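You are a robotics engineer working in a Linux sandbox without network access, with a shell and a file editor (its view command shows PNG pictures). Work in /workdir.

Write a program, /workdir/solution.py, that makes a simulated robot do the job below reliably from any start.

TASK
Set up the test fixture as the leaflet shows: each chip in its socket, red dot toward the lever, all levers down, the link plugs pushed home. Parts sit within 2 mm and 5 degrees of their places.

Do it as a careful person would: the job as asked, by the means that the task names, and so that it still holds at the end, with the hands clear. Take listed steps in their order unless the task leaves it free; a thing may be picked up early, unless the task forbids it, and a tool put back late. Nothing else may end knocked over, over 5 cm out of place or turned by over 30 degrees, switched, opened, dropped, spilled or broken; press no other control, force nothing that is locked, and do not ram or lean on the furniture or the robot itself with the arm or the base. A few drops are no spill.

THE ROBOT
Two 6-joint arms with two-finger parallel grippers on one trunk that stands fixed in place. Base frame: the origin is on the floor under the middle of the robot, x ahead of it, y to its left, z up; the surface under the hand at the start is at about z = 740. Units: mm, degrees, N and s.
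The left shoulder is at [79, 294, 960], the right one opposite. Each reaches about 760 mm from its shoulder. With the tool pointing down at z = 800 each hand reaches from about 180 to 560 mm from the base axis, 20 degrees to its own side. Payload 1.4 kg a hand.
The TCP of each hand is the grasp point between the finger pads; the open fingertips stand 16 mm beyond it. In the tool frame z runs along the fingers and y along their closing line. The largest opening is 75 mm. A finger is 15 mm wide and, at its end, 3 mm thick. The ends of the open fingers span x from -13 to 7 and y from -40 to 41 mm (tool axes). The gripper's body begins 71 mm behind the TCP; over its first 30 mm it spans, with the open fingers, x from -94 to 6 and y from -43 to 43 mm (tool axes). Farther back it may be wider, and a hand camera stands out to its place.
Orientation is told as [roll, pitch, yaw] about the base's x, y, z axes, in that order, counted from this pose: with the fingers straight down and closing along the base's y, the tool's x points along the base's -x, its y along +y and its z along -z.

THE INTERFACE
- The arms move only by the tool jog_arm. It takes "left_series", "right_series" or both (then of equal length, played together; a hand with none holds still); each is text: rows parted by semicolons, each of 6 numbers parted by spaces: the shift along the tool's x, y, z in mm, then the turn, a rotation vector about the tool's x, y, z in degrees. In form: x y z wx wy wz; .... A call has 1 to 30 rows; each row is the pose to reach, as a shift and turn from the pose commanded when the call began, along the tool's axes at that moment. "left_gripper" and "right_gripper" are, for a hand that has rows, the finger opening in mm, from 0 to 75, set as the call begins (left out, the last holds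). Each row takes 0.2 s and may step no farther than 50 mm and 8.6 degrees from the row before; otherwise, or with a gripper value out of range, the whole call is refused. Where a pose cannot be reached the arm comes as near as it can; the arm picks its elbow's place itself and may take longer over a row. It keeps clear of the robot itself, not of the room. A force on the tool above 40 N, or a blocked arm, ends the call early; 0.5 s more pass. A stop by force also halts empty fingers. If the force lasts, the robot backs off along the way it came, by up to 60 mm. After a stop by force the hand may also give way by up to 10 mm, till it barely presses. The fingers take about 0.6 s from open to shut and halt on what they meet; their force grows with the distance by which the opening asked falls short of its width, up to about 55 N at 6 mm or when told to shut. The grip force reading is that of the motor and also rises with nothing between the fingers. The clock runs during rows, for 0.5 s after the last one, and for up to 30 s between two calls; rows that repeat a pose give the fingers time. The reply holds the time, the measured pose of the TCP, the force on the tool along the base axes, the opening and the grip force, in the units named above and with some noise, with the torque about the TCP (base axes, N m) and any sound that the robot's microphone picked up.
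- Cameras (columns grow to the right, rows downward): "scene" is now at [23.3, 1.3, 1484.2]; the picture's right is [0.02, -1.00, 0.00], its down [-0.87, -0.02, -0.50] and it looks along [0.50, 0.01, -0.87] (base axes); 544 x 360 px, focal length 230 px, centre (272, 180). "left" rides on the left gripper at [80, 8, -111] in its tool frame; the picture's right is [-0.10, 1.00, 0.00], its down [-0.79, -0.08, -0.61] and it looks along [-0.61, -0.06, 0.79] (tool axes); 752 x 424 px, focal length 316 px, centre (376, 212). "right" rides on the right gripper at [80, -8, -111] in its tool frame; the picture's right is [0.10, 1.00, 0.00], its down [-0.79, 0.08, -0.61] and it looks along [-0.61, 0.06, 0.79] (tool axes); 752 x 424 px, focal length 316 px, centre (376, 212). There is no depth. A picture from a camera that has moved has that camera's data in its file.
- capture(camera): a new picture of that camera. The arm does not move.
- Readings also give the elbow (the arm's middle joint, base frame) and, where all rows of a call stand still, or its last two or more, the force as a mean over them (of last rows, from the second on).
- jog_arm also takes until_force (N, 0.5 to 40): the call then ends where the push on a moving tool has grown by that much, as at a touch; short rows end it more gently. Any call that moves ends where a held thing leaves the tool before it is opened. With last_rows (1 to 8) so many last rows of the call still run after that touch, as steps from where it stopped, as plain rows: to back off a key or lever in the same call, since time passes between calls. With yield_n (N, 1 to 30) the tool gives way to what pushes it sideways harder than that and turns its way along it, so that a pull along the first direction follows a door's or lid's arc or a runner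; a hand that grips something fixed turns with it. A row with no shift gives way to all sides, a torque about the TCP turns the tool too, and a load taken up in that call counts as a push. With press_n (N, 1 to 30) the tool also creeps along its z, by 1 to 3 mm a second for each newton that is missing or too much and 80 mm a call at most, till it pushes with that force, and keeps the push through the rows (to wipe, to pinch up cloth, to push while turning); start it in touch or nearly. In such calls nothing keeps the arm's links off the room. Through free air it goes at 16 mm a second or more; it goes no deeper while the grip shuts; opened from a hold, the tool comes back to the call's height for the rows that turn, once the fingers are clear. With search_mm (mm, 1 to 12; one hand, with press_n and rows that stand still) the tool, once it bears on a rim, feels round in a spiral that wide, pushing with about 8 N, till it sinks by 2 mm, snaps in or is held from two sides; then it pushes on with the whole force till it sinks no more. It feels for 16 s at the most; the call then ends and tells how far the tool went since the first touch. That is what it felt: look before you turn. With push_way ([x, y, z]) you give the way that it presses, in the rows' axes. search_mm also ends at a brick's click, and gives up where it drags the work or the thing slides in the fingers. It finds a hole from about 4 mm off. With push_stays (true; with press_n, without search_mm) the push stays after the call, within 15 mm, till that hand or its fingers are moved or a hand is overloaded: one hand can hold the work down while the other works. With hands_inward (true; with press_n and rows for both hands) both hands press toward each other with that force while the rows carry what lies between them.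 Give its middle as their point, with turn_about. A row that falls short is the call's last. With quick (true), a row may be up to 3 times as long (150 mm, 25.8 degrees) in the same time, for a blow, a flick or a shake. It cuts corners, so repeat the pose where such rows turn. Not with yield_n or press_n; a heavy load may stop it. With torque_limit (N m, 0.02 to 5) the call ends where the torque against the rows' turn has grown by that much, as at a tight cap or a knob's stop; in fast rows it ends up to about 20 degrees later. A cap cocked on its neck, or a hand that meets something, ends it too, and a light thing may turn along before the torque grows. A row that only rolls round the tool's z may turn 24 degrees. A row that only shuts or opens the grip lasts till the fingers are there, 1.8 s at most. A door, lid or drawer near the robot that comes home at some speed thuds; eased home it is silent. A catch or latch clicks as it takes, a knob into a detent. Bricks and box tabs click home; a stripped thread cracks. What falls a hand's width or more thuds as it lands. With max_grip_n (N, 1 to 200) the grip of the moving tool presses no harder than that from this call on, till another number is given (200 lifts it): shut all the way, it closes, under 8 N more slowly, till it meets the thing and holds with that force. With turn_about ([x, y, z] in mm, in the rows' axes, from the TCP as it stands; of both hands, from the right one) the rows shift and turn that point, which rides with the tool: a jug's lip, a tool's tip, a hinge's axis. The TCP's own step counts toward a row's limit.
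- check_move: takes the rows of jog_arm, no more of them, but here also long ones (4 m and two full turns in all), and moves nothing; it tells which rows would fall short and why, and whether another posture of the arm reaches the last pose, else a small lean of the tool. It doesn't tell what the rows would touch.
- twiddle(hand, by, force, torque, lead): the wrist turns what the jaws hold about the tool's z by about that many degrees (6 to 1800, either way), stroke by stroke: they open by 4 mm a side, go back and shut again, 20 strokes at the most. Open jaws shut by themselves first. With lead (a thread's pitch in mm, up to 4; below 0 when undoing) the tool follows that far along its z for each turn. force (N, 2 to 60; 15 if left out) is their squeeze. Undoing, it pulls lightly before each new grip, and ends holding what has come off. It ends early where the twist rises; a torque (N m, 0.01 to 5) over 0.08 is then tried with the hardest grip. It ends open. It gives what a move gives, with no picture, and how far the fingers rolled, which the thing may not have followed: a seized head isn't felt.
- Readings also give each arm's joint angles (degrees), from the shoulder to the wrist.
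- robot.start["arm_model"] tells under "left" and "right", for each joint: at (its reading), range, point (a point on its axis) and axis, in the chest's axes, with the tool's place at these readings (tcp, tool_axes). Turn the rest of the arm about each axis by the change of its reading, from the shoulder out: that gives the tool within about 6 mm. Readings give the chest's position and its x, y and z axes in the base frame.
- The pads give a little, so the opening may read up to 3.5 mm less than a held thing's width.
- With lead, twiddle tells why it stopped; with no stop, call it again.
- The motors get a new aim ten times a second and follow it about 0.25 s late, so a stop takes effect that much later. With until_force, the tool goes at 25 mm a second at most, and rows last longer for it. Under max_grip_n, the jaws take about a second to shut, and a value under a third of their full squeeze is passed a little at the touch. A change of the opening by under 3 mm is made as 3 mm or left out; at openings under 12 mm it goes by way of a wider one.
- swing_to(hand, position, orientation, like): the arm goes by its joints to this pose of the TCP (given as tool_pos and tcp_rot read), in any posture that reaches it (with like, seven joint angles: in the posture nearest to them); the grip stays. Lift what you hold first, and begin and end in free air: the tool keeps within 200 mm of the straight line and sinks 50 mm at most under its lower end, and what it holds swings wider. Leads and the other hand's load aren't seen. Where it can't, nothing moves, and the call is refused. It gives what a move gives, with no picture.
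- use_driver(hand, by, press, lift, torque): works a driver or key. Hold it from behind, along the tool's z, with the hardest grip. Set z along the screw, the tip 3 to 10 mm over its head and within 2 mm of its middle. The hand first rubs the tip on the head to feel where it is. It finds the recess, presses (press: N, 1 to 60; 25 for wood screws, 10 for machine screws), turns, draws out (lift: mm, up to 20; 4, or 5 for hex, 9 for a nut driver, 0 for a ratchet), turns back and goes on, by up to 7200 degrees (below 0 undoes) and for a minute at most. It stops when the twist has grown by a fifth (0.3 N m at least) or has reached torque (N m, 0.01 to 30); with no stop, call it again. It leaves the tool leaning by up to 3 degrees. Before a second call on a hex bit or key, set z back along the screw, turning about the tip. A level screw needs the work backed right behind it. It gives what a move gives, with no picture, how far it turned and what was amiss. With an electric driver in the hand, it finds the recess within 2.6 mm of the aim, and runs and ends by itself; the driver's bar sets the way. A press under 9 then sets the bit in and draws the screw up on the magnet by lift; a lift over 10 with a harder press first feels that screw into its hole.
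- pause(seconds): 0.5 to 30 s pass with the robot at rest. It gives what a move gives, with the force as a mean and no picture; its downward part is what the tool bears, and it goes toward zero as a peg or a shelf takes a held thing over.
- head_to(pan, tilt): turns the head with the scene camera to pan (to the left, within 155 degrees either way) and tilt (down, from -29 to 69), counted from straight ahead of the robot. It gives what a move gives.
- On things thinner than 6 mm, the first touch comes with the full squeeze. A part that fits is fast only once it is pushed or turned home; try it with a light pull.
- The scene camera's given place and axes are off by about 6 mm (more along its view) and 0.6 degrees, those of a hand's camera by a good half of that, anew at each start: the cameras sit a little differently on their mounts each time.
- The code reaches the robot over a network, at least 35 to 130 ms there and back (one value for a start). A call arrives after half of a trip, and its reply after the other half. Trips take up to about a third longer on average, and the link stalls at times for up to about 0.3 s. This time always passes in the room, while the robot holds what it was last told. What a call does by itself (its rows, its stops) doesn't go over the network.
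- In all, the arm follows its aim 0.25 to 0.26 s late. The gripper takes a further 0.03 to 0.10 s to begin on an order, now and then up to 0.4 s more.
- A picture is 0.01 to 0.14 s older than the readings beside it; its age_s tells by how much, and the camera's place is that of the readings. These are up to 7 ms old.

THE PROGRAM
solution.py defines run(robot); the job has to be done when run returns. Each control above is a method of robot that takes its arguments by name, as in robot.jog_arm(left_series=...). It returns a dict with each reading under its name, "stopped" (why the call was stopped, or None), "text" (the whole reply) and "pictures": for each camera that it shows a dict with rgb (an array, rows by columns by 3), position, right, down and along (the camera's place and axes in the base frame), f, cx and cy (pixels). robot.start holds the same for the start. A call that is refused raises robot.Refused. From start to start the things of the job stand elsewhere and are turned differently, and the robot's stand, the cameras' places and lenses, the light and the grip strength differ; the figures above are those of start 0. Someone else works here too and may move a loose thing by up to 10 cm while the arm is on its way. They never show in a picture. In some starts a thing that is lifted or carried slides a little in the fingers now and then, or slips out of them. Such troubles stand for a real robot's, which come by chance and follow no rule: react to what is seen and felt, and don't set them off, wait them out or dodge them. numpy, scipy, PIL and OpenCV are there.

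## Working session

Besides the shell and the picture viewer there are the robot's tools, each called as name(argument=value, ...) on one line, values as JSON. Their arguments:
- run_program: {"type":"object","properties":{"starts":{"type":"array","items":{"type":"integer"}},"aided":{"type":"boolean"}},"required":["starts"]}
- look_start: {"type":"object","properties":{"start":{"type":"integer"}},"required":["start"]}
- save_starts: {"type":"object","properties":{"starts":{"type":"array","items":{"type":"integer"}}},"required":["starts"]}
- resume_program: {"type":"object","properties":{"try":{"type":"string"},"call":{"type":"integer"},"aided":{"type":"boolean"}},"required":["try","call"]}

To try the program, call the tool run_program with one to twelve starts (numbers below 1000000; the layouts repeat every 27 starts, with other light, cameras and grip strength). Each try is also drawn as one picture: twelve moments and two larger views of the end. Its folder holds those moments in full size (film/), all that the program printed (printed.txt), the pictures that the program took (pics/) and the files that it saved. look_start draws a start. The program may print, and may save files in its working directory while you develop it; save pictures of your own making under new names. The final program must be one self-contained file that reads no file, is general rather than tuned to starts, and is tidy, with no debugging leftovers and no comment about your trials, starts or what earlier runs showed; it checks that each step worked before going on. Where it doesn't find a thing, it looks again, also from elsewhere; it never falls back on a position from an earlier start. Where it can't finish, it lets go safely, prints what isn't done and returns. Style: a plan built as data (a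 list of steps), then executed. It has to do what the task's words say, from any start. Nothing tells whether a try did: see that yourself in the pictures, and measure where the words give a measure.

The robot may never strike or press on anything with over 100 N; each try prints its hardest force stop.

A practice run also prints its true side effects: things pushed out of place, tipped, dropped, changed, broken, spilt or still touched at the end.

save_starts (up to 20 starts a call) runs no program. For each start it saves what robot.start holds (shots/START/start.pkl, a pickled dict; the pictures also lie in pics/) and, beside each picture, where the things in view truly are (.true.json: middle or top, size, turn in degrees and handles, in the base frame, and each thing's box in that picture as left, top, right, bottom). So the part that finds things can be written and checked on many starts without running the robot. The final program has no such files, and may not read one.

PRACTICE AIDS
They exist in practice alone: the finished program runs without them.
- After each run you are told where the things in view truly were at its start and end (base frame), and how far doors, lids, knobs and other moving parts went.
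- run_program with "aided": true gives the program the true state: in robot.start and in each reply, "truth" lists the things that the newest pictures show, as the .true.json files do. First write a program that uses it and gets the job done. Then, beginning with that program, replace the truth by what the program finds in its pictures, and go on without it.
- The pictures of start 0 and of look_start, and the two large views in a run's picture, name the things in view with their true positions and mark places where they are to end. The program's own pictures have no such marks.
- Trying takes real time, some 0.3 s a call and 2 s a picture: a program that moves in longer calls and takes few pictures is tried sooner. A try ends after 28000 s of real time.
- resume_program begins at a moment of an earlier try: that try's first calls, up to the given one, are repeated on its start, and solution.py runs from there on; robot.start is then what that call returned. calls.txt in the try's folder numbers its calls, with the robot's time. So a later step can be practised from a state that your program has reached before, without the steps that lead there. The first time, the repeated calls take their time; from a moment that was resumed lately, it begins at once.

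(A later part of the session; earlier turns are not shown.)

```bash
cd /workdir && cat src/50_bench.py
```

```text
# ---------------------------------------------------------------- the bench: what stands where

CELL, CORNER, CELLS = 2., np.array([-100., -900.]), (560, 900)
GREY_SPOTS = np.vstack([patch((-73, -69), STATIONS[[0, 2, 4, 5]] + 3), patch((JACK_X - 6, JACK_X + 6), STATIONS[5] + [-16, 0, 16]),
                        patch([-WALL_X], np.linspace(-140, 140, 15), -22)])       # on the fixture: labels, a pad, the front wall
TABLE_SPOTS = patch((-120, -140, -160), np.linspace(-150, 150, 11), TABLE - BOARD)
VIEW_SPOTS = np.array([(0, -.2), (0, -.45), (.4, -.35), (-.4, -.35), (.75, -.15), (-.75, -.15)])     # clear of the fingers


def cells_of(points):
    return (points[..., 1::-1] - CORNER[::-1]) / CELL


def hand_points(arm, opening):
    """Points spread over the hand, and which of them belong to the fingertips."""
    steps = np.linspace(0, 1, 9)[:, None, None, None]
    solids = gripper_parts(opening) + [carry(arm.mount, CAMERA), np.array([(0, 0, -112), carry(arm.mount, [(0, 0, -12)])[0]])]
    points = np.vstack([(c[:, None] + steps * (c - c[:, None])).reshape(-1, 3) for c in solids])
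    corners = np.vstack(solids)
    spacing = np.where(points[:, 2:] > -12, 3., 11.)
    points = np.vstack([corners, points[np.unique(np.floor(points / spacing) + spacing / 100, axis=0, return_index=True)[1]]])
    return points, points[:, 2] > -12


class Heights:
    """How high things stand all over the table."""

    def __init__(self, ground):
        self.tight = ground
        self.wide = None

    def add(self, X, low, high):
        corners = carry(X, box(low, high))
        hull = cv2.convexHull(np.rint(cells_of(corners) * 16).astype(np.int32))
        (u, v), (w, h) = np.maximum(hull[:, 0].min(0) // 16 - 1, 0), np.ptp(hull[:, 0], axis=0) // 16 + 4
        window = self.tight[v:v + h, u:u + w]
        if window.size:
            patch = cv2.fillConvexPoly(np.zeros_like(window), hull - np.int32([16 * u, 16 * v]), float(corners[:, 2].max()), 8, 4)
            np.maximum(window, patch, out=window)

    def under(self, points):
        return nearest(self.tight, cells_of(points))

    def gaps(self, G, hand):
        """Heights of the fingertips' points, and of the hand's other points, over whatever is below them."""
        if self.wide is None:
            self.wide = cv2.dilate(self.tight, cv2.getStructuringElement(cv2.MORPH_ELLIPSE, (7, 7)))
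        points, tips = hand
        P, Q = carry(G, points[tips]), carry(G, points[~tips])
        return P[..., 2] - self.under(P), Q[..., 2] - nearest(self.wide, cells_of(Q))

    def clearance(self, G, hand):
        return np.concatenate(self.gaps(G, hand), -1).min(-1)

    def crowding(self, G, hand):
        """A cost for how deep the hand at G is in what stands about."""
        tips, rest = self.gaps(G, hand)
        return 8 * (tips < -1).any(-1) + 60 * np.clip(-1 - tips, 0, 10).mean(-1) + 3 * np.clip(4 - rest.min(-1), 0, None)


class Ground:
    """Where the pictures have shown the bare table."""

    def __init__(self):
        self.places = np.dstack([np.moveaxis(np.indices(CELLS), 0, 2) * CELL + CORNER, np.full(CELLS, TABLE)])
        self.bare = np.zeros(CELLS, bool)

    def survey(self, view):
        """Which cells this view shows, and which of them are bare."""
        r, g, b = np.moveaxis(np.log(view.plain), 2, 0)
        bluish = (b - r > .1) & (b - r < .58) & (abs(g - r - .55 * (b - r)) < .03 + .2 * (b - r)) & (b > 3.8)
        pixels, way = view.pixels(self.places), self.places - view.camera[:3, 3]
        seen = (nearest(view.open, pixels) > 0) & (norm(way, axis=2) < np.minimum(-2.6 * way[..., 2], 1.9 * view.f))
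        return seen, seen & nearest(bluish, pixels)

    def take_in(self, view):
        sure = cv2.erode(self.survey(view)[1].astype(np.uint8), np.ones((3, 3) if view.placed else (11, 11)))
        self.bare |= cv2.dilate(sure, np.ones((3, 3))) > 0

    def heights(self, fixture, clutter):
        """Whatever is not bare stands as high as clutter; wide parts behind the fixture rise like the leaflet."""
        wide = cv2.morphologyEx((~self.bare).astype(np.uint8), cv2.MORPH_OPEN, np.ones((31, 31))) > 0
        back = (self.places - fixture[:3, 3]) @ fixture[:3, 0]
        return (TABLE + np.where(wide, np.clip(1.4 * (back - 125), clutter, 270), clutter * ~self.bare)).astype(np.float32)


def spot_fixture(view):
    """The fixture's pose in a picture from afar, or None."""
    r, g, b = np.moveaxis(view.soft + 8, 2, 0)
    green = (g > 1.25 * r) & (g > 1.06 * b) & (g > 35)
    fits = []
    for blob in blobs(cv2.morphologyEx(green.astype(np.uint8), cv2.MORPH_CLOSE, np.ones((5, 5))), 300)[:4]:
        (x, y), (a, b), angle = cv2.minAreaRect(view.on_level(blob, BOARD)[:, :2].astype(np.float32))
        if not (120 < min(a, b) < 230 and 230 < max(a, b) < 380):
            continue
        yaw = angle + 90 * (a > b)
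        guess = level(x, y, BOARD, yaw + 180 * (abs(wrap(yaw - np.degrees(np.arctan2(y, x)))) > 90))
        tries = grid((15, 3), (36, 3), (6, 1.5))
        poses = guess @ pose(tries * [1, 1, 0], tries * [0, 0, 1])
        best = poses[match(view, in_sight(view, fixture_shape, guess)[::2], poses, 1.).argmax()]
        fits.append(Fit([view], fixture_shape, best, (10, 10, 5, .5, .5, 3), reaches=(3, 2, 2), small=False))
        note('fixture', fits[-1].share, fits[-1].pose[:3, 3], heading(fits[-1].pose))  #dev
    best = max(fits, key=lambda fit: fit.share, default=None)
    return level(*best.pose[:2, 3], BOARD, heading(best.pose)) if best and best.share > .45 else None


class Bench:
    def __init__(self, robot):
        self.robot = robot
        self.arms = [Arm(robot, side) for side in SIDES]
        self.fixture = None
        self.ground = Ground()
        self.things, self.levers_down = [], set()
        self.lost_at, self.misses = None, []        # where a thing was last lost; grasps that failed

    def loose(self, Kind, colour):
        return [thing for thing in self.things if (thing.kind, thing.colour, thing.home) == (Kind.kind, colour, None)]

    def lose(self, thing):
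        self.things = [other for other in self.things if other is not thing]
        self.lost_at = thing.pose[:3, 3]

    def on_board(self, but=None):
        """Boxes (fixture frame) around the sockets, the levers and whatever has been put in."""
        boxes = SOCKETS + [((-84, y + 8, 0), (-55, y + 18, 12)) if k in self.levers_down else ((-61, y + 8, 0), (-51, y + 18, 37))
                           for k, y in enumerate(STATIONS)]
        for thing in self.things:
            if thing is not but and thing.home is not None:
                corners = carry(inv(self.fixture) @ thing.pose, box(*thing.bounds))
                boxes.append((corners.min(0), corners.max(0)))
        return boxes

    def other(self, arm):
        return self.arms[arm is self.arms[0]]

    def heights(self, but=None, clutter=24):
        heights = Heights(self.ground.heights(self.fixture, clutter))
        for bounds in [BASE] + self.on_board():
            heights.add(self.fixture, *bounds)
        for thing in self.things:
            if thing is not but and thing.home is None:
                heights.add(thing.pose, *thing.bounds)
        return heights

    def unexplained(self, view):
        """The cells where a view shows neither the table nor anything known."""
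        unhidden = view.open.copy()
        for X, bounds in [(self.fixture, bounds) for bounds in [BASE] + self.on_board()] + [(thing.pose, thing.bounds) for thing in self.things]:
            view.hide(carry(X, box(*np.add(bounds, [[-2.5], [2.5]]))))
        seen, bare = self.ground.survey(view)
        view.open = unhidden
        return cv2.morphologyEx((seen & ~bare).astype(np.uint8), cv2.MORPH_OPEN, np.ones((3, 3))) > 0

    # ---- getting about

    def above(self, arm, G, rise):
        """G lifted, and drawn toward the shoulder or away from it as far as the reach demands."""
        inward = unit(np.r_[np.array([60, -300 * arm.s]) - G[:2, 3], 0])
        poses = pose(np.outer(sorted(range(-57, 60, 3), key=abs), inward) + [0, 0, rise]) @ G
        room = joint_room(arm.joints_for(poses))
        return poses[(room > 0).argmax() if room.max() > 0 else room.argmax()]

    def travel(self, arm, G, grip=None):
        """Go to G over the top of everything, with the other arm out of the way."""
        if not self.other(arm).parked:
            self.park(self.other(arm))
        self.go(arm, G, grip)

    def go(self, arm, G, grip=None):
        if arm.lost_track:
            arm.regain()
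        points, tips = hand_points(arm, max(arm.opening, grip or 0))
        if arm.load:
            points, tips = np.vstack([points, carry(arm.hold, box(*arm.load.bounds))]), np.r_[tips, np.zeros(8, bool)]
        heights, here = self.heights(arm.load), arm.pose

        def gap(poses):
            return heights.clearance(poses, (points, tips))

        for margin in (25, 45, 70, 100, 140):
            ends = [self.above(arm, X, np.clip(margin - gap(X), 0, margin + 30)) for X in (here, G)]
            a, b = arm.joints_for(np.array(ends))
            path = a + (b - a) * np.linspace(0, 1, 25)[:, None]
            if min(joint_room(a), joint_room(b)) > -4 and gap(arm.pose_at(path)).min() > 16:
                break
        else:
            raise Trouble(f'the {arm.side} arm finds no clear way')
        moved = arm.pose_at(path)
        length = max(norm(np.diff(moved[:, :3, 3], axis=0), axis=1).sum() / (26 if arm.load else 40), abs(b - a).max() / 7)
        ease = (1 - np.cos(np.linspace(0, np.pi, 3 + int(1.5 * length))[1:])) / 2
        rise, fall = (arm.joints_for(between(A, B, int(norm(A[:3, 3] - B[:3, 3]) / 14) + 1)) for A, B in ((here, ends[0]), (ends[1], G)))
        if grip is not None and abs(grip - arm.opening) > 2:
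            if len(rise) > 1:
                arm.follow(rise)
            arm.follow(np.vstack([a + (b - a) * ease[:, None], fall]), grip=grip)
        else:
            arm.follow(np.vstack([rise, a + (b - a) * ease[:, None], fall]))
        if abs(b - a).max() > 8:
            arm.touch_up = np.eye(4)

    def park(self, arm):
        self.go(arm, arm.pose_at(PARKED))
        arm.swing(PARKED)

    def vantage(self, arm, point, distance, elevation=65., aside=0.):
        """Cost and tool pose for a view of a point from about that distance and elevation, and so
        many degrees to the left of the line from the shoulder."""
        toward = arm.bearing(point)
        wanted = (spin(2, toward - aside) @ spin(1, elevation))[:3, 0]
        tries = grid((45, 7.5), (100, 12.5), (44, 22))
        turns = pointing(tries[:, 0], toward + tries[:, 1], tries[:, 2])
        poses, costs = [], []
        for spot in VIEW_SPOTS:
            rays = (turns @ arm.mount)[:, :3, :3] @ unit(np.r_[spot, 1])
            for farther in (1, 1.3):
                poses.append(pose(point - farther * distance * rays - (turns @ arm.mount)[:, :3, 3]) @ turns)
                costs.append(np.degrees(np.arccos(np.clip(rays @ wanted, -1, 1))) / 8 + 2 * norm(spot - VIEW_SPOTS[0])
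                             + 5 * (farther - 1) + abs(tries) @ [0, .01, .025])
        poses, costs = np.concatenate(poses), np.concatenate(costs)
        heights, hand = self.heights(), hand_points(arm, 75)
        for some in np.array_split(np.argsort(costs), 40):
            some = some[arm.reaches(poses[some], 4)]
            some = some[heights.clearance(poses[some], hand) > 30]
            if len(some):
                return costs[some[0]], poses[some[0]]
        return np.inf, None

    def look_at(self, point, distance, elevation=65., aside=0., arms=None):
        """Take a picture of a point with the arm that gets the best view; None if no arm gets near."""
        options = [(*self.vantage(arm, point, distance, elevation, aside), arm) for arm in arms or self.arms if not arm.load]
        cost, G, arm = min(options, key=lambda option: option[0] + 1.5 * option[2].parked)
        if not np.isfinite(cost):
            return None
        self.travel(arm, G, 75)
        return self.look(arm)

    def survey_front(self, arm):
        """Look for bare table in front of the fixture."""
        for y in (-120, 120):
            cost, G = self.vantage(arm, carry(self.fixture, [(-130, y, TABLE - BOARD)])[0], 260)
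            if np.isfinite(cost):
                self.travel(arm, G)
                self.look(arm)

    # ---- finding the fixture

    def scene(self, pan):
        self.robot.head_to(pan=pan, tilt=56)
        picture = self.robot.capture(camera='scene')['pictures']['scene']
        keep('view', 'scene', picture, np.eye(4), camera_of(picture), 0, 0)  #dev
        return View(picture, camera_of(picture))

    def sight(self, arm, view, pressing=False):
        """Correct the arm's pose, and the view's, by the fixture in this view; tells whether much of it shows."""
        boxes, G = self.on_board(), view.camera @ inv(arm.mount)

        def shape(eye):
            return fixture_shape(eye, boxes)

        fit = Fit([view], shape, self.fixture, (3, 3, 3, .4, .4, .4), G, small=False)
        outline = in_sight(view, shape, self.fixture)
        if fit.share < .8 and len(outline) > 45:
            if len(outline) > 180:
                poses = view.camera @ pose(turn=grid((11, .65), (11, .65), (8, 1.6))) @ inv(view.camera) @ self.fixture
                scores, doubt = match(view, outline[::3], poses, 3), (15, 15, 15, 5, 5, 5)
            else:
                poses = pose(grid((14, 2), (14, 2), (10, 2))) @ self.fixture
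                scores, doubt = match(view, outline[::2], poses, 2), (6, 6, 6, .6, .6, .6)
            for _ in range(4):
                start = poses[scores.argmax()]
                fit = max(fit, Fit([view], shape, self.fixture, doubt, G, start, small=False), key=lambda f: f.share * f.count)
                scores[apart(poses, start) < 1.2 * doubt[0]] = -99
        note('sight', arm.side, fit.share, fit.count, parts(inv(G) @ self.fixture @ inv(fit.pose) @ G), arm.glow)  #dev
        placed = fit.share > .72 and fit.count > 90
        if placed or fit.share > .8 and fit.count > 40:
            G, arm.glow = self.fixture @ inv(fit.pose) @ G, fit.glow if placed else arm.glow
            if not pressing:
                arm.learn(G, fit.information)
            arm.touch_up = G @ inv(arm.model(arm.q, arm.error))
            view.camera = arm.pose @ arm.mount
        return placed

    def look(self, arm, pressing=False):
        """A picture from the arm, placed by the fixture where it shows."""
        view = arm.view()
        unhidden = view.open.copy()
        if arm.load:
            view.hide(carry(arm.pose @ arm.hold, box(*np.add(arm.load.bounds, [[-2], [2]]))))
        view.arm, view.placed = arm, self.sight(arm, view, pressing)
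        if view.placed and min(len(arm.greys), len(arm.table)) < 100:
            arm.greys += list(view.colours(carry(self.fixture, GREY_SPOTS)))
            arm.table += list(view.colours(carry(self.fixture, TABLE_SPOTS)))
        if arm.greys and arm.table:
            view.balance(arm.greys, arm.table)
            if view.placed or len(arm.sightings) > 3:
                self.ground.take_in(view)
        view.open = unhidden
        return view

    def get_bearings(self):
        for arm in self.arms:
            if not arm.find_mount():
                arm.swing(PARKED)
                if not arm.find_mount():
                    raise Trouble(f'the {arm.side} camera does not show its fingers')
            arm.swing(PARKED)
        for pan in (0, 35, -35):
            self.fixture = spot_fixture(self.scene(pan))
            if self.fixture is not None:
                break
        else:
            raise Trouble('the fixture is not in sight')
        for arm in self.arms:
            arm.hub = self.fixture
            for y, distance, elevation, aside in ((50, 290, 62, 0), (90, 230, 62, -40), (0, 230, 38, 20), (110, 210, 55, 60)):
                self.look_at(carry(self.fixture, [(-10, -arm.s * y, 0)])[0], distance, elevation, aside, [arm])
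            if not arm.sightings:
                raise Trouble(f'the {arm.side} camera does not find the fixture')
```

```bash
cd /workdir && grep -n -B8 -A12 "no clear way" runs/034_start187/out.txt | cut -c1-220 | head -90; cat dev/replay.py; ls shots | tr '\n' ' '
```

```text
545-[606]   turn 11 94.0 [-26.64  -0.01  -1.86] [ 2.8  2.4 16.1] True
546-[608] sight left 0.95 353 [-1.75 -2.98 -0.87  0.48 -0.28 -0.17] 1.56
547-[608]   turn 13 95.58 [-26.8    0.11  -2.62] [ 3.6  2.  22.2] True
548-[613] sight left 0.95 452 [ 5.2   4.56  0.44 -0.93  0.93  0.68] 1.57
549-[613]   lever 5 90.0 0.85 0.25
550-[613] STEP blue plug home in jack D
551-[615] sight left 0.93 234 [-0.21 -1.44 -0.43  0.07 -0.26  0.14] 1.51
552-[615] Plug blue 0.85 58 [463.57 443.5  745.39] 34.33
553:[615] TROUBLE the left arm finds no clear way
554-[619] sight left 0.91 189 [ 1.87  0.18 -1.13  0.06 -0.22 -0.21] 1.43
555-[619] Plug blue 0.72 34 [547.6  420.   746.15] 34.87
556:[619] TROUBLE the left arm finds no clear way
557-[623] sight left 0.9 184 [ 0.32 -0.28  0.36  0.03  0.05 -0.08] 1.39
558-[623] Plug blue 0.73 36 [547.45 419.88 746.21] 34.79
559:[623] TROUBLE the left arm finds no clear way
560-[627] sight left 0.92 192 [-0.46  0.23 -0.17 -0.01 -0.05  0.04] 1.34
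561-[627] Plug blue 0.72 39 [547.5  419.73 746.03] 33.47
562:[627] TROUBLE the left arm finds no clear way
563-[631] sight left 0.91 187 [-1.93 -1.54  0.51  0.12 -0.07  0.29] 1.31
564-[631] Plug blue 0.69 38 [547.62 419.56 745.82] 33.46
565:[631] TROUBLE the left arm finds no clear way
566-[635] sight left 0.9 184 [ 0.09 -0.12  0.01  0.    0.01  0.05] 1.29
567-[635] Plug blue 0.86 42 [547.52 419.9  746.09] 36.33
568:[635] TROUBLE the left arm finds no clear way
569-[639] sight left 0.92 114 [ 1.15  0.4   0.28  0.1  -0.13 -0.15] 1.26
570-[639] Plug blue 0.9 61 [547.88 419.54 745.48] 35.32
571-[643] sight left 0.95 212 [-0.41 -0.77  0.42 -0.11  0.06 -0.17] 1.17
572-[643] Plug blue 0.89 63 [547.6  419.56 745.06] 34.21
573-[643] route blue 16.6 left 384 [547.6  419.56 745.06] 34.21
574-[647] sight left 1.0 19 [-1.09  0.15 -0.08  0.02 -0.02 -0.29] 0.96
575-[647]   again 0.54 39 [ 1.98 -0.5   0.53  0.   -0.02 -1.67] [549.51 420.27 747.03] False
576-[647]   again 0.82 58 [-1.73  0.19 -1.24 -0.01  0.03  0.06] [546.06 418.75 745.26] False
577-[649] sight left 0.96 43 [-0.53 -0.8   0.56  0.12 -0.03 -0.14] 0.96
578-[649]   again 0.63 45 [ 2.62  0.09 -0.15  0.01  0.02 -0.67] [548.17 420.3  746.35] False
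579-[649]   again 0.65 46 [ 2.67  0.09 -0.17  0.01  0.03 -0.66] [548.21 420.33 746.33] False
580-[649]   again 0.62 44 [ 2.98  0.09 -0.16  0.22  0.82 -0.77] [548.47 420.5  746.34] False
# replay(run, start, upto): feeds the logged replies to the program; returns its Bench at that call
import sys; sys.path.insert(0,'/workdir/dev')
from viz import *
import lib
class Stop(BaseException): pass
def replay(run,s,upto):
    L=log(run); calls=[l for l in L if l[1]=='call']; pics={l[0]:l[3] for l in L if l[1]=='view'}
    class Fake:
        start=pickle.load(open(f'/workdir/shots/{s}/start.pkl','rb')); Refused=KeyError; n=0
        def __getattr__(self,name):
            def call(**kw):
                if Fake.n>=upto: raise Stop
                n,_,nm,k,d=calls[Fake.n]; Fake.n+=1
                assert nm==name,(n,nm,name)
                d=dict(d)
                if nm=='capture': p=pics[n]; d['pictures']={kw['camera']:{**p,'rgb':cv2.imdecode(p['rgb'],1)}}
                return d
            return call
    lib.note=lib.keep=lambda *a:None
    box_=[]; B=lib.Bench.__init__
    def init(self,r): B(self,r); box_.append(self)
    lib.Bench.__init__=init
    try: lib.run(Fake())
    except Stop: pass
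    return box_[0]
if __name__=='__main__':
    b=replay(sys.argv[1],int(sys.argv[2]),int(sys.argv[3])); b.robot=None
    for a in b.arms: a.robot=None
    for t in b.things: t.shape=None
    pickle.dump(b,open('/tmp/bench.pkl','wb'))
0 1 10 1000 11 12 13 14 15 16 160 17 18 19 2 20 21 22 23 24 25 26 27 28 3 4 5 52 6 7 8 9 
```

```bash
cd /workdir && cat src/60_handling.py
```

```text
# ---------------------------------------------------------------- finding things

def over_board(bench, point, margin=0.):
    return (abs(carry(inv(bench.fixture), [point])[0, :2]) < [WALL_X + margin, WALL_Y + margin]).all()


def to_place(bench, Kind, colour):
    """How many things of that kind and colour are not yet in their places."""
    return Kind.stock[colour] - sum((thing.kind, thing.colour) == (Kind.kind, colour) and thing.home is not None for thing in bench.things)


def take_stock(bench, view, Kind, on_board=False, colours=None):
    """Enter the loose things of a kind that a view shows on the table, or on the fixture."""
    unhidden = view.open.copy()
    for thing in bench.things:
        if thing.home is not None:
            view.hide(carry(thing.pose, box(*thing.bounds)))
    if not on_board:
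        view.hide(carry(bench.fixture, box(*BASE)))
    colours = colours or [colour for colour in Kind.stock if to_place(bench, Kind, colour)]
    for seen in Kind.spot(view, colours, Kind.board_level if on_board else np.mean(Kind.levels)):
        if on_board == over_board(bench, lying(seen)[:3, 3]):
            bench.things = [thing for thing in bench.things if not (
                thing.kind == Kind.kind and thing.home is None and
                (apart(thing.pose, seen.pose) < 14 or Kind.stock[seen.colour] == 1 and thing.colour == seen.colour))] + [seen]
    view.open = unhidden


def search(bench, Kind, colour, near=None):
    """The known loose things of that kind and colour. Looks first near a point, if one is given,
    and then over the table and the fixture, from two sides, till there is one."""
    stops = carry(bench.fixture, patch((-150, 0, 150), (-420, -240, -80, 80, 240, 420), TABLE - BOARD))
    first = carry(bench.fixture, [Kind.likely])[0] if near is None else np.r_[near[:2], TABLE]
    stops = [first] + sorted(stops, key=lambda stop: norm(stop - first))
    for count, (aside, point) in enumerate((aside, point) for aside in (0, 50, -50) for point in stops):
        if bench.loose(Kind, colour) and (near is None or count):
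            return bench.loose(Kind, colour)
        view = bench.look_at(point + [0, 0, 15], 230, 72, aside)
        if view:
            fallen = near is not None or aside != 0
            places = (False, True) if fallen and over_board(bench, point, 60) else (False,)
            for on_board in places:
                take_stock(bench, view, Kind, on_board)
            for Upset, on_board in product(UPSET_KINDS[Kind] * fallen, places):
                if len(bench.loose(Kind, colour)) < to_place(bench, Kind, colour):
                    take_stock(bench, view, Upset, on_board, [colour])
    raise Missing(f'no {colour} {Kind.kind} is in sight')


def unhidden(bench, thing, X):
    """The thing's shape, without what the fixture hides of it at about the pose X."""
    M, boxes = inv(bench.fixture) @ X, [BASE] + bench.on_board(thing)

    def shape(eye):
        rows = thing.shape(eye)
        return rows[~behind(carry(M, [eye])[0], carry(M, rows[:, :3]), boxes)]
    return shape


def find_again(bench, view, thing):
    """Bring a lying thing's pose up to date from a view. One view tells its distance poorly,
    so its height is drawn toward that of what it lies on."""
    X = lying(thing)
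    height = min(thing.levels, key=lambda z: abs(z - X[2, 3]))
    if slope(X) < 5 and abs(height - X[2, 3]) < 6:
        X = level(*X[:2, 3], height, heading(X))
    guess = X @ thing.flat
    shape, poses = unhidden(bench, thing, guess), pose(grid((14, 1), (14, 1), (0, 1))) @ guess
    outline = in_sight(view, shape, guess)
    best = poses[match(view, outline, poses, 1.5).argmax()] if len(outline) else guess
    fits = []
    for start, rise, tilt in ((guess, .8, .5), (best, .8, .5), (guess, 4, 6)):
        fits.append(Fit([view], shape, guess, (6, 6, max(rise, 2 * (not view.placed)), tilt, tilt, 4), X, start))
        note('  again', fits[-1].share, fits[-1].count, parts(inv(X) @ fits[-1].pose @ inv(thing.flat)), (fits[-1].pose @ inv(thing.flat))[:3, 3], view.placed)  #dev
        if fits[-1].convinces(.72, 30):
            break
    fit = max(fits, key=lambda fit: fit.share)
    if not fit.convinces(.56, 30):
        bench.lose(thing)
        raise Trouble(f'the {thing.colour} {thing.kind} is not where it was')
    thing.pose = fit.pose


def inspect(bench, plug):
    """Look at a plug from two sides: how it lies, and what stands about it."""
    views, point = [], lying(plug)[:3, 3]
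    for aside in (45, -45):
        view = bench.look_at(point, 170, 70, aside, [view.arm for view in views])
        if view:
            views.append(view)
            take_stock(bench, view, type(plug), over_board(bench, point), [plug.colour])
    if plug in bench.things:
        bench.lose(plug)
        raise Trouble(f'the {plug.colour} plug is not where it was')
    about = norm(bench.ground.places - point, axis=2) < 45
    bench.ground.bare |= about & ~np.any([bench.unexplained(view) for view in views], 0)
    for seen in bench.loose(Plug, plug.colour):
        seen.inspected = norm(lying(seen)[:3, 3] - point) < 20


# ---------------------------------------------------------------- choosing grasps and places

def strain(arm, G, rise=22.):
    """How awkward it is to be at G and to rise from there; infinite out of reach. With the elbow
    nearly straight, small moves are coarse."""
    q = arm.joints_for(G)
    room = np.min([joint_room(q), joint_room(arm.joints_for(raised(G, rise))) + 4, 2 - 2 * arm.stretch(q, arm.error)[1]], 0)
    return np.where(room > 1, 20 / (np.maximum(room, 1) + 4) + (np.maximum(55 - q[..., 2], 0) / 13) ** 2, np.inf)


def graspable(thing):
    """The thing's pose, set level unless it clearly leans."""
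    X = lying(thing)
    return thing.pose if slope(X) > 6 else level(*X[:3, 3], heading(X)) @ thing.flat


class Routes:
    """The ways to bring a thing to its goal: at once, or set down on the table and taken anew."""

    def __init__(self, bench, thing, goal):
        self.bench, self.thing, self.goal = bench, thing, goal
        self.heights = bench.heights(thing, thing.clutter)
        self.hands = {arm: hand_points(arm, thing.openings.max()) for arm in bench.arms}
        room = cv2.distanceTransform((self.heights.tight <= TABLE).astype(np.uint8), cv2.DIST_L2, 5) * CELL
        spots = bench.ground.places[::10, ::10][room[::10, ::10] > 38]
        remote = norm(spots - carry(bench.fixture, [(-150, 0, TABLE - BOARD)]), axis=1)
        spots, remote = spots[np.argsort(remote)[:140]], np.sort(remote)[:140]
        self.places = (pose(spots + [0, 0, thing.levels[0] - TABLE])[:, None] @ spin(2, np.arange(0, 360, 15.)) @ thing.flat).reshape(-1, 4, 4)
        self.finals = [(arm, g, cost + self.direct(arm, g)) for arm in bench.arms
                       for g, cost in zip(thing.grasps[thing.final], thing.grasp_costs[thing.final]) if np.isfinite(self.direct(arm, g))]
        detour = np.repeat(15 * (1 + thing.set_downs) + remote / 20, 24)      # where it has to be set down once more
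        self.next_costs = np.array([strain(arm, self.places @ g) + cost for arm, g, cost in self.finals] + [detour])
        self.place_costs = 5 + np.repeat(20 / (nearest(room, cells_of(spots)) - 28), 24)

    def direct(self, arm, g):
        return 10. if self.thing.upset else 2 * float(strain(arm, self.goal @ g))

    def staging(self, arm, g):
        """Cost and pose of the best place on the table for the thing when it is held by the grasp g."""
        own, best = self.place_costs + strain(arm, self.places @ g), (np.inf, None)
        least = own + self.next_costs.min(0)
        for some in np.array_split(np.argsort(least), 56):
            if not (least[some] < best[0]).any():
                break
            costs = self.next_costs[:, some]
            for row, (other, final, _) in enumerate(self.finals):
                costs[row] += self.heights.crowding(self.places[some] @ final, self.hands[other])
            costs = own[some] + costs.min(0) + self.heights.crowding(self.places[some] @ g, self.hands[arm])
            best = min(best, (costs.min(), self.places[some[costs.argmin()]]), key=lambda option: option[0])
        return best

    def choose(self):
        """Cost, arm and number of the best grasp for the thing where it lies."""
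        thing, options = self.thing, []
        poses = graspable(thing) @ thing.grasps
        for arm in self.bench.arms:
            costs = strain(arm, poses) + thing.grasp_costs
            for G in self.bench.misses:
                costs += 4 * (norm(parts(inv(G) @ poses), axis=1) < 15)
            for opening in np.unique(thing.openings):
                some = (thing.openings == opening) & np.isfinite(costs)
                if some.any():
                    costs[some] += self.heights.crowding(poses[some], hand_points(arm, opening))
            for k in set(np.argsort(costs)[:4]) | set(np.flatnonzero(thing.final)):
                if np.isfinite(costs[k]):
                    onward = self.direct(arm, thing.grasps[k]) if thing.final[k] else np.inf
                    options.append((costs[k] + (onward if np.isfinite(onward) else self.staging(arm, thing.grasps[k])[0]), arm, k))
        return min(options, key=lambda option: option[0], default=(np.inf, None, None))


# ---------------------------------------------------------------- taking and setting down

SIGHT_LINE = shift(*PAD) @ spin(1, -33.5)       # at the pads, z along the camera's ray to them


def lowest_view(bench, arm, thing, G):
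    """From how far over the grasp G the hand's camera still sees a thing past the fixture."""
    for rise in range(thing.hover, 82, 8):
        eye = (inv(thing.pose) @ bench.above(arm, G, rise) @ arm.mount)[:3, 3]
        if len(unhidden(bench, thing, thing.pose)(eye)) > .8 * len(thing.shape(eye)):
            return rise
    return 80


def take(bench, arm, thing, k):
    """Close in on a thing by eye, grip it with the grasp k and lift it."""
    g, planned = thing.grasps[k], thing.pose
    rise = lowest_view(bench, arm, thing, graspable(thing) @ g)
    opening = min(thing.openings[k], thing.widest_on_board if over_board(bench, planned[:3, 3]) else 75)
    bench.travel(arm, bench.above(arm, graspable(thing) @ g, max(rise, thing.hover + 15)), opening)
    for _ in range(4):
        find_again(bench, bench.look(arm), thing)
        if apart(thing.pose, planned) > 15 or norm(parts(inv(planned) @ thing.pose)[3:]) > 14:
            raise Trouble(f'the {thing.colour} {thing.kind} has been moved')
        G = graspable(thing) @ g
        if apart(bench.above(arm, G, rise), arm.pose) < 2.5:
            break
        arm.glide(bench.above(arm, G, rise), 8)
    bench.misses.append(G)
    arm.glide(G, 4)
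    arm.settle(G, within=thing.care, tries=3)
    keep('mark', 'grasp'); arm.view()  #dev
    arm.grip(0, thing.squeeze if thing.final[k] else 14, 6)
    note('  gripped', arm.opening, rise)  #dev
    if arm.opening > thing.widest_grip:
        arm.grip(opening + 3)
        raise Trouble(f'the fingers have met something beside the {thing.colour} {thing.kind}')
    arm.load, arm.grasp, arm.hold = thing, k, inv(arm.pose) @ thing.pose
    arm.glide(bench.above(arm, arm.pose, 22), 5)
    check_hold(bench, arm, bench.look(arm))
    bench.misses.pop()


def squared(hold):
    """A hold as the pads' squeeze makes it: square to them and midway between them."""
    across = hold[:3, 1] * np.sign(hold[1, 1])
    X = shift(*hold[:3, 3] * [1, 0, 1]) @ pose(turn=np.degrees(np.arccos(min(across[1], 1))) * unit(np.cross(across, [0, 1, 0])))
    return X @ shift(*-hold[:3, 3]) @ hold


def check_hold(bench, arm, view):
    """Measure how the load sits in the fingers. The picture tells little along the camera's ray."""
    thing, G = arm.load, arm.pose
    if arm.opening < .55 * thing.width:
        raise Trouble(f'the {thing.colour} {thing.kind} is not in the hand')
    square = abs(arm.opening - thing.width + 1) < 2.2 and abs(arm.hold[1, 1]) > .7
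    guess, about = G @ (squared(arm.hold) if square else arm.hold), G @ SIGHT_LINE
    doubt, shape = (3, .7, .3, 1, thing.turn_doubt, 1) if square else (4, 3, 3, 6, 6, 6), unhidden(bench, thing, guess)
    fit, outline = Fit([view], shape, guess, doubt, about), in_sight(view, shape, guess)
    if fit.share < .6 and len(outline):
        tries = grid((10, 2), (9 * int(thing.turn_doubt), 4.5))
        poses = about @ pose(tries[:, :1] * [1, 0, 0], tries[:, 1:] * [0, 1, 0]) @ inv(about) @ guess
        slid = poses[(match(view, outline, poses, 1.2) - .15 * norm(tries * [1, .3], axis=1)).argmax()]
        other = Fit([view], shape, slid, doubt, about, reaches=(5, 4, 3, 2))
        fit = other if other.share > .7 and other.count > 1.2 * fit.count else fit
    note('  hold', fit.share, fit.count, parts(inv(about) @ fit.pose @ inv(guess) @ about), arm.opening, 'pad', carry(inv(fit.pose) @ G, [PAD])[0], slope(inv(fit.pose) @ G @ DOWN))  #dev
    arm.hold = inv(G) @ (fit.pose if fit.share > .45 else guess)
    thing.pose = G @ arm.hold


def let_go(bench, arm, opening):
    thing = arm.load
    thing.pose, arm.load = arm.pose @ arm.hold, None
    arm.grip(opening)
    arm.glide(bench.above(arm, arm.pose, thing.hover + 12), 5)


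def let_off(bench, arm, opening):
    """Leave a fixed thing: the arm is eased first, or it would spring away as the fingers open."""
    with suppress(Trouble):
        arm.relax()
    with suppress(Trouble):
        arm.grip(opening)
        arm.glide(bench.above(arm, arm.pose, 26), 6)


def table_grasp(arm):
    """The grasp that rests the load on the table with the hand tilted as when it took it."""
    thing = arm.load
    G = thing.flat @ thing.grasps[arm.grasp]
    X = G @ arm.hold
    lowest = min(carry(X, box(*thing.bounds))[:, 2].min(), carry(G, patch((-5.3, 6), (-20, 20), TIP[2]))[:, 2].min())
    X = X @ inv(thing.flat)
    return inv(level(*X[:2, 3], lowest + thing.levels[0] - TABLE, heading(X)) @ thing.flat) @ G


def find_room(bench, arm, thing, goal, grasp):
    """Carry the load over a spot that a look shows bare, and from which it can go on to its goal;
    gives the thing's pose there. grasp(arm) gives the tool's pose relative to that."""
    for _ in range(4):
        cost, place = Routes(bench, thing, goal).staging(arm, grasp(arm))
        if not np.isfinite(cost):
            bench.survey_front(arm)
            continue
        note('stage', cost, place[:3, 3], heading(place @ inv(thing.flat)))  #dev
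        bench.travel(arm, raised(place @ grasp(arm), 24))
        view = bench.look(arm)
        check_hold(bench, arm, view)
        taken = bench.unexplained(view) & (norm(bench.ground.places - (place @ inv(thing.flat))[:3, 3], axis=2) < 36)
        note('  taken', taken.sum())  #dev
        if taken.sum() < 25:
            return place
        bench.ground.bare &= ~taken
    raise Trouble(f'there is no room to set the {thing.colour} {thing.kind} down')


def set_down(bench, arm, goal):
    thing = arm.load
    place = find_room(bench, arm, thing, goal, table_grasp)
    arm.glide(raised(place @ table_grasp(arm), 4), 6)
    arm.glide(raised(place @ table_grasp(arm), -1.5), 2)
    let_go(bench, arm, arm.opening + 12)
    thing.pose, thing.set_downs = place, thing.set_downs + 1
    find_again(bench, bench.look(arm), thing)


def recover(bench):
    """After a trouble: lift the hand that was at work, and see whether it still holds its load."""
    for arm in bench.arms:
        try:
            if not arm.parked:
                arm.relax()
                arm.glide(bench.above(arm, arm.pose, 20), 6)
            if arm.load:
                check_hold(bench, arm, bench.look(arm))
        except Trouble:
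            if arm.load and arm.opening < .55 * arm.load.width:
                arm.load.pose = arm.pose @ arm.hold
                bench.lose(arm.load)
                arm.load = None


def empty_hands(bench):
    """Lay whatever a hand still holds on the table, or else on what is right below it."""
    for arm in bench.arms:
        with suppress(Trouble):
            if arm.load:
                set_down(bench, arm, bench.fixture)
        with suppress(Trouble):
            if arm.load:
                corners, heights = carry(arm.pose @ arm.hold, box(*arm.load.bounds)), bench.heights(arm.load)
                arm.glide(raised(arm.pose, -min((corners[:, 2] - heights.under(corners)).min(),
                                                heights.clearance(arm.pose, hand_points(arm, arm.opening)))), 5)
                let_go(bench, arm, arm.opening + 12)


def standing_grasp(arm):
    """The grasp that stands an upturned chip on its farther end, relative to where it is to lie."""
    foot = arm.hold @ spin(2, 180 * (arm.hold[2, 0] < 0)) @ shift(CHIP_LENGTH / 2)
    return shift(-CHIP_LENGTH / 2, 0, -CHIP_HEIGHT) @ spin(1, 90) @ inv(foot)


def turn_over(bench, arm, goal):
    """Swing a chip that was on its back up on its end, lean it toward its pins in a light grip
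    while that end bears on the table, and let it sink onto them."""
    chip = arm.load
    place = find_room(bench, arm, Chip(chip.colour, chip.pose), goal, standing_grasp)
    arm.glide(raised(place @ standing_grasp(arm), -4), 3)
    arm.grip(0, 3)
    leaning = place @ shift(25, 0, -14) @ standing_grasp(arm) @ shift(*TIP) @ spin(1, -8) @ shift(*-TIP)
    arm.glide(leaning, 2.5)
    keep('mark', 'leaning'); arm.view()  #dev
    chip.pose, arm.load = place, None
    bench.lose(chip)
    arm.glide(pose(8 * place[:3, 0]) @ leaning, 2, grip=34)
    arm.glide(raised(arm.pose, 25), 6)


def push_along(bench, thing, pushes):
    """Push a thing with the closed fingers. Each of the pushes to choose from is a frame along
    whose x axis the fingertips go, a length and a cost."""
    heights, options, tries = bench.heights(), [], grid((36, 12), (180, 30))
    for (X, length, cost), arm in product(pushes, bench.arms):
        first, last = (X @ shift(x) @ pointing(*tries.T) @ shift(*-TIP) for x in (0, length))
        costs = cost + abs(tries[:, 0]) / 20 + strain(arm, first) + strain(arm, last) + heights.crowding(first, hand_points(arm, 0))
        options.append((costs.min(), arm, first[costs.argmin()], last[costs.argmin()]))
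    _, arm, first, last = min(options, key=lambda option: option[0])
    note('push', _, arm.side, first[:3, 3], slope(first @ DOWN))  #dev
    bench.lose(thing)
    bench.travel(arm, bench.above(arm, first, 35), 0)
    bench.look(arm)
    for G in (first, last, bench.above(arm, last, 30)):
        arm.glide(G, 4)
        keep('mark', 'push'); arm.view()  #dev


def topple(bench, plug):
    """Push a standing plug over, toward where there is room."""
    ways, heights = lying(plug) @ spin(2, np.array([90, -90])), bench.heights()
    push_along(bench, plug, [(X @ shift(-22, 0, 7), 32, heights.under(carry(X, patch((15, 25, 35), (-12, 0, 12)))).mean() / 4) for X in ways])


def wedged(bench, chip):
    """Whether a chip lies so close beside a socket that no finger fits in."""
    X = inv(bench.fixture) @ chip.pose
    return over_board(bench, chip.pose[:3, 3]) and X[0, 3] < 22 and abs(X[1, 3] - STATIONS).min() > 17 and abs(X[1, 0]) < .35


def slide_out(bench, chip):
    """Push a wedged chip on to the free part of the board."""
    x, y, _ = (inv(bench.fixture) @ chip.pose)[:3, 3]
    push_along(bench, chip, [(bench.fixture @ shift(x - 36, y + aside, 1), 46 - x, abs(aside)) for aside in (0, 3, -3)])


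def pick_up(bench, Kind, colour, goal):
    """Take a thing of that kind and colour by the best route to the goal, or else do what has to come before that."""
    near, bench.lost_at = bench.lost_at, None
    things = search(bench, Kind, colour, near)
    thing = next((thing for thing in things if over_board(bench, thing.pose[:3, 3])), things[0])
    if Kind is Plug and not thing.inspected:
        return inspect(bench, thing)
    if Kind is Plug and thing.upset:
        return topple(bench, thing)
    if Kind is Chip and wedged(bench, thing):
        return slide_out(bench, thing)
    options = [(*Routes(bench, thing, goal).choose(), thing) for thing in things]
    cost, arm, k, thing = min(options, key=lambda option: option[0] - 60 * over_board(bench, option[3].pose[:3, 3]))
    note('route', colour, cost, arm and arm.side, k, lying(thing)[:3, 3], heading(lying(thing)))  #dev
    if not np.isfinite(cost):
        bench.lose(thing)
        raise Trouble(f'no hand reaches the {colour} {Kind.kind}')
    take(bench, arm, thing, k)


def bring(bench, Kind, colour, goal, put_in):
    """Bring a thing to its goal, over the table where need be. put_in(arm) tells whether it is there."""
    trouble, refusals = None, 0
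    for _ in range(24):
        arm = next((arm for arm in bench.arms if arm.load), None)
        ready = arm and arm.load.final[arm.grasp]
        try:
            if not arm:
                pick_up(bench, Kind, colour, goal)
            elif ready and arm.load.upset:
                turn_over(bench, arm, goal)
            elif ready and refusals < 2 and np.isfinite(strain(arm, goal @ inv(arm.hold))):
                refusals += 1
                if put_in(arm):
                    return
            else:
                refusals = 0
                set_down(bench, arm, goal)
        except Missing:
            raise
        except Trouble as error:
            trouble = error
            recover(bench)
    raise trouble or Trouble(f'the {colour} {Kind.kind} does not go in')
```

save_starts(starts=[187])

```text
shots/187: start.pkl, pics/000_scene.true.json, pics/000_right.true.json, pics/000_left.true.json
```

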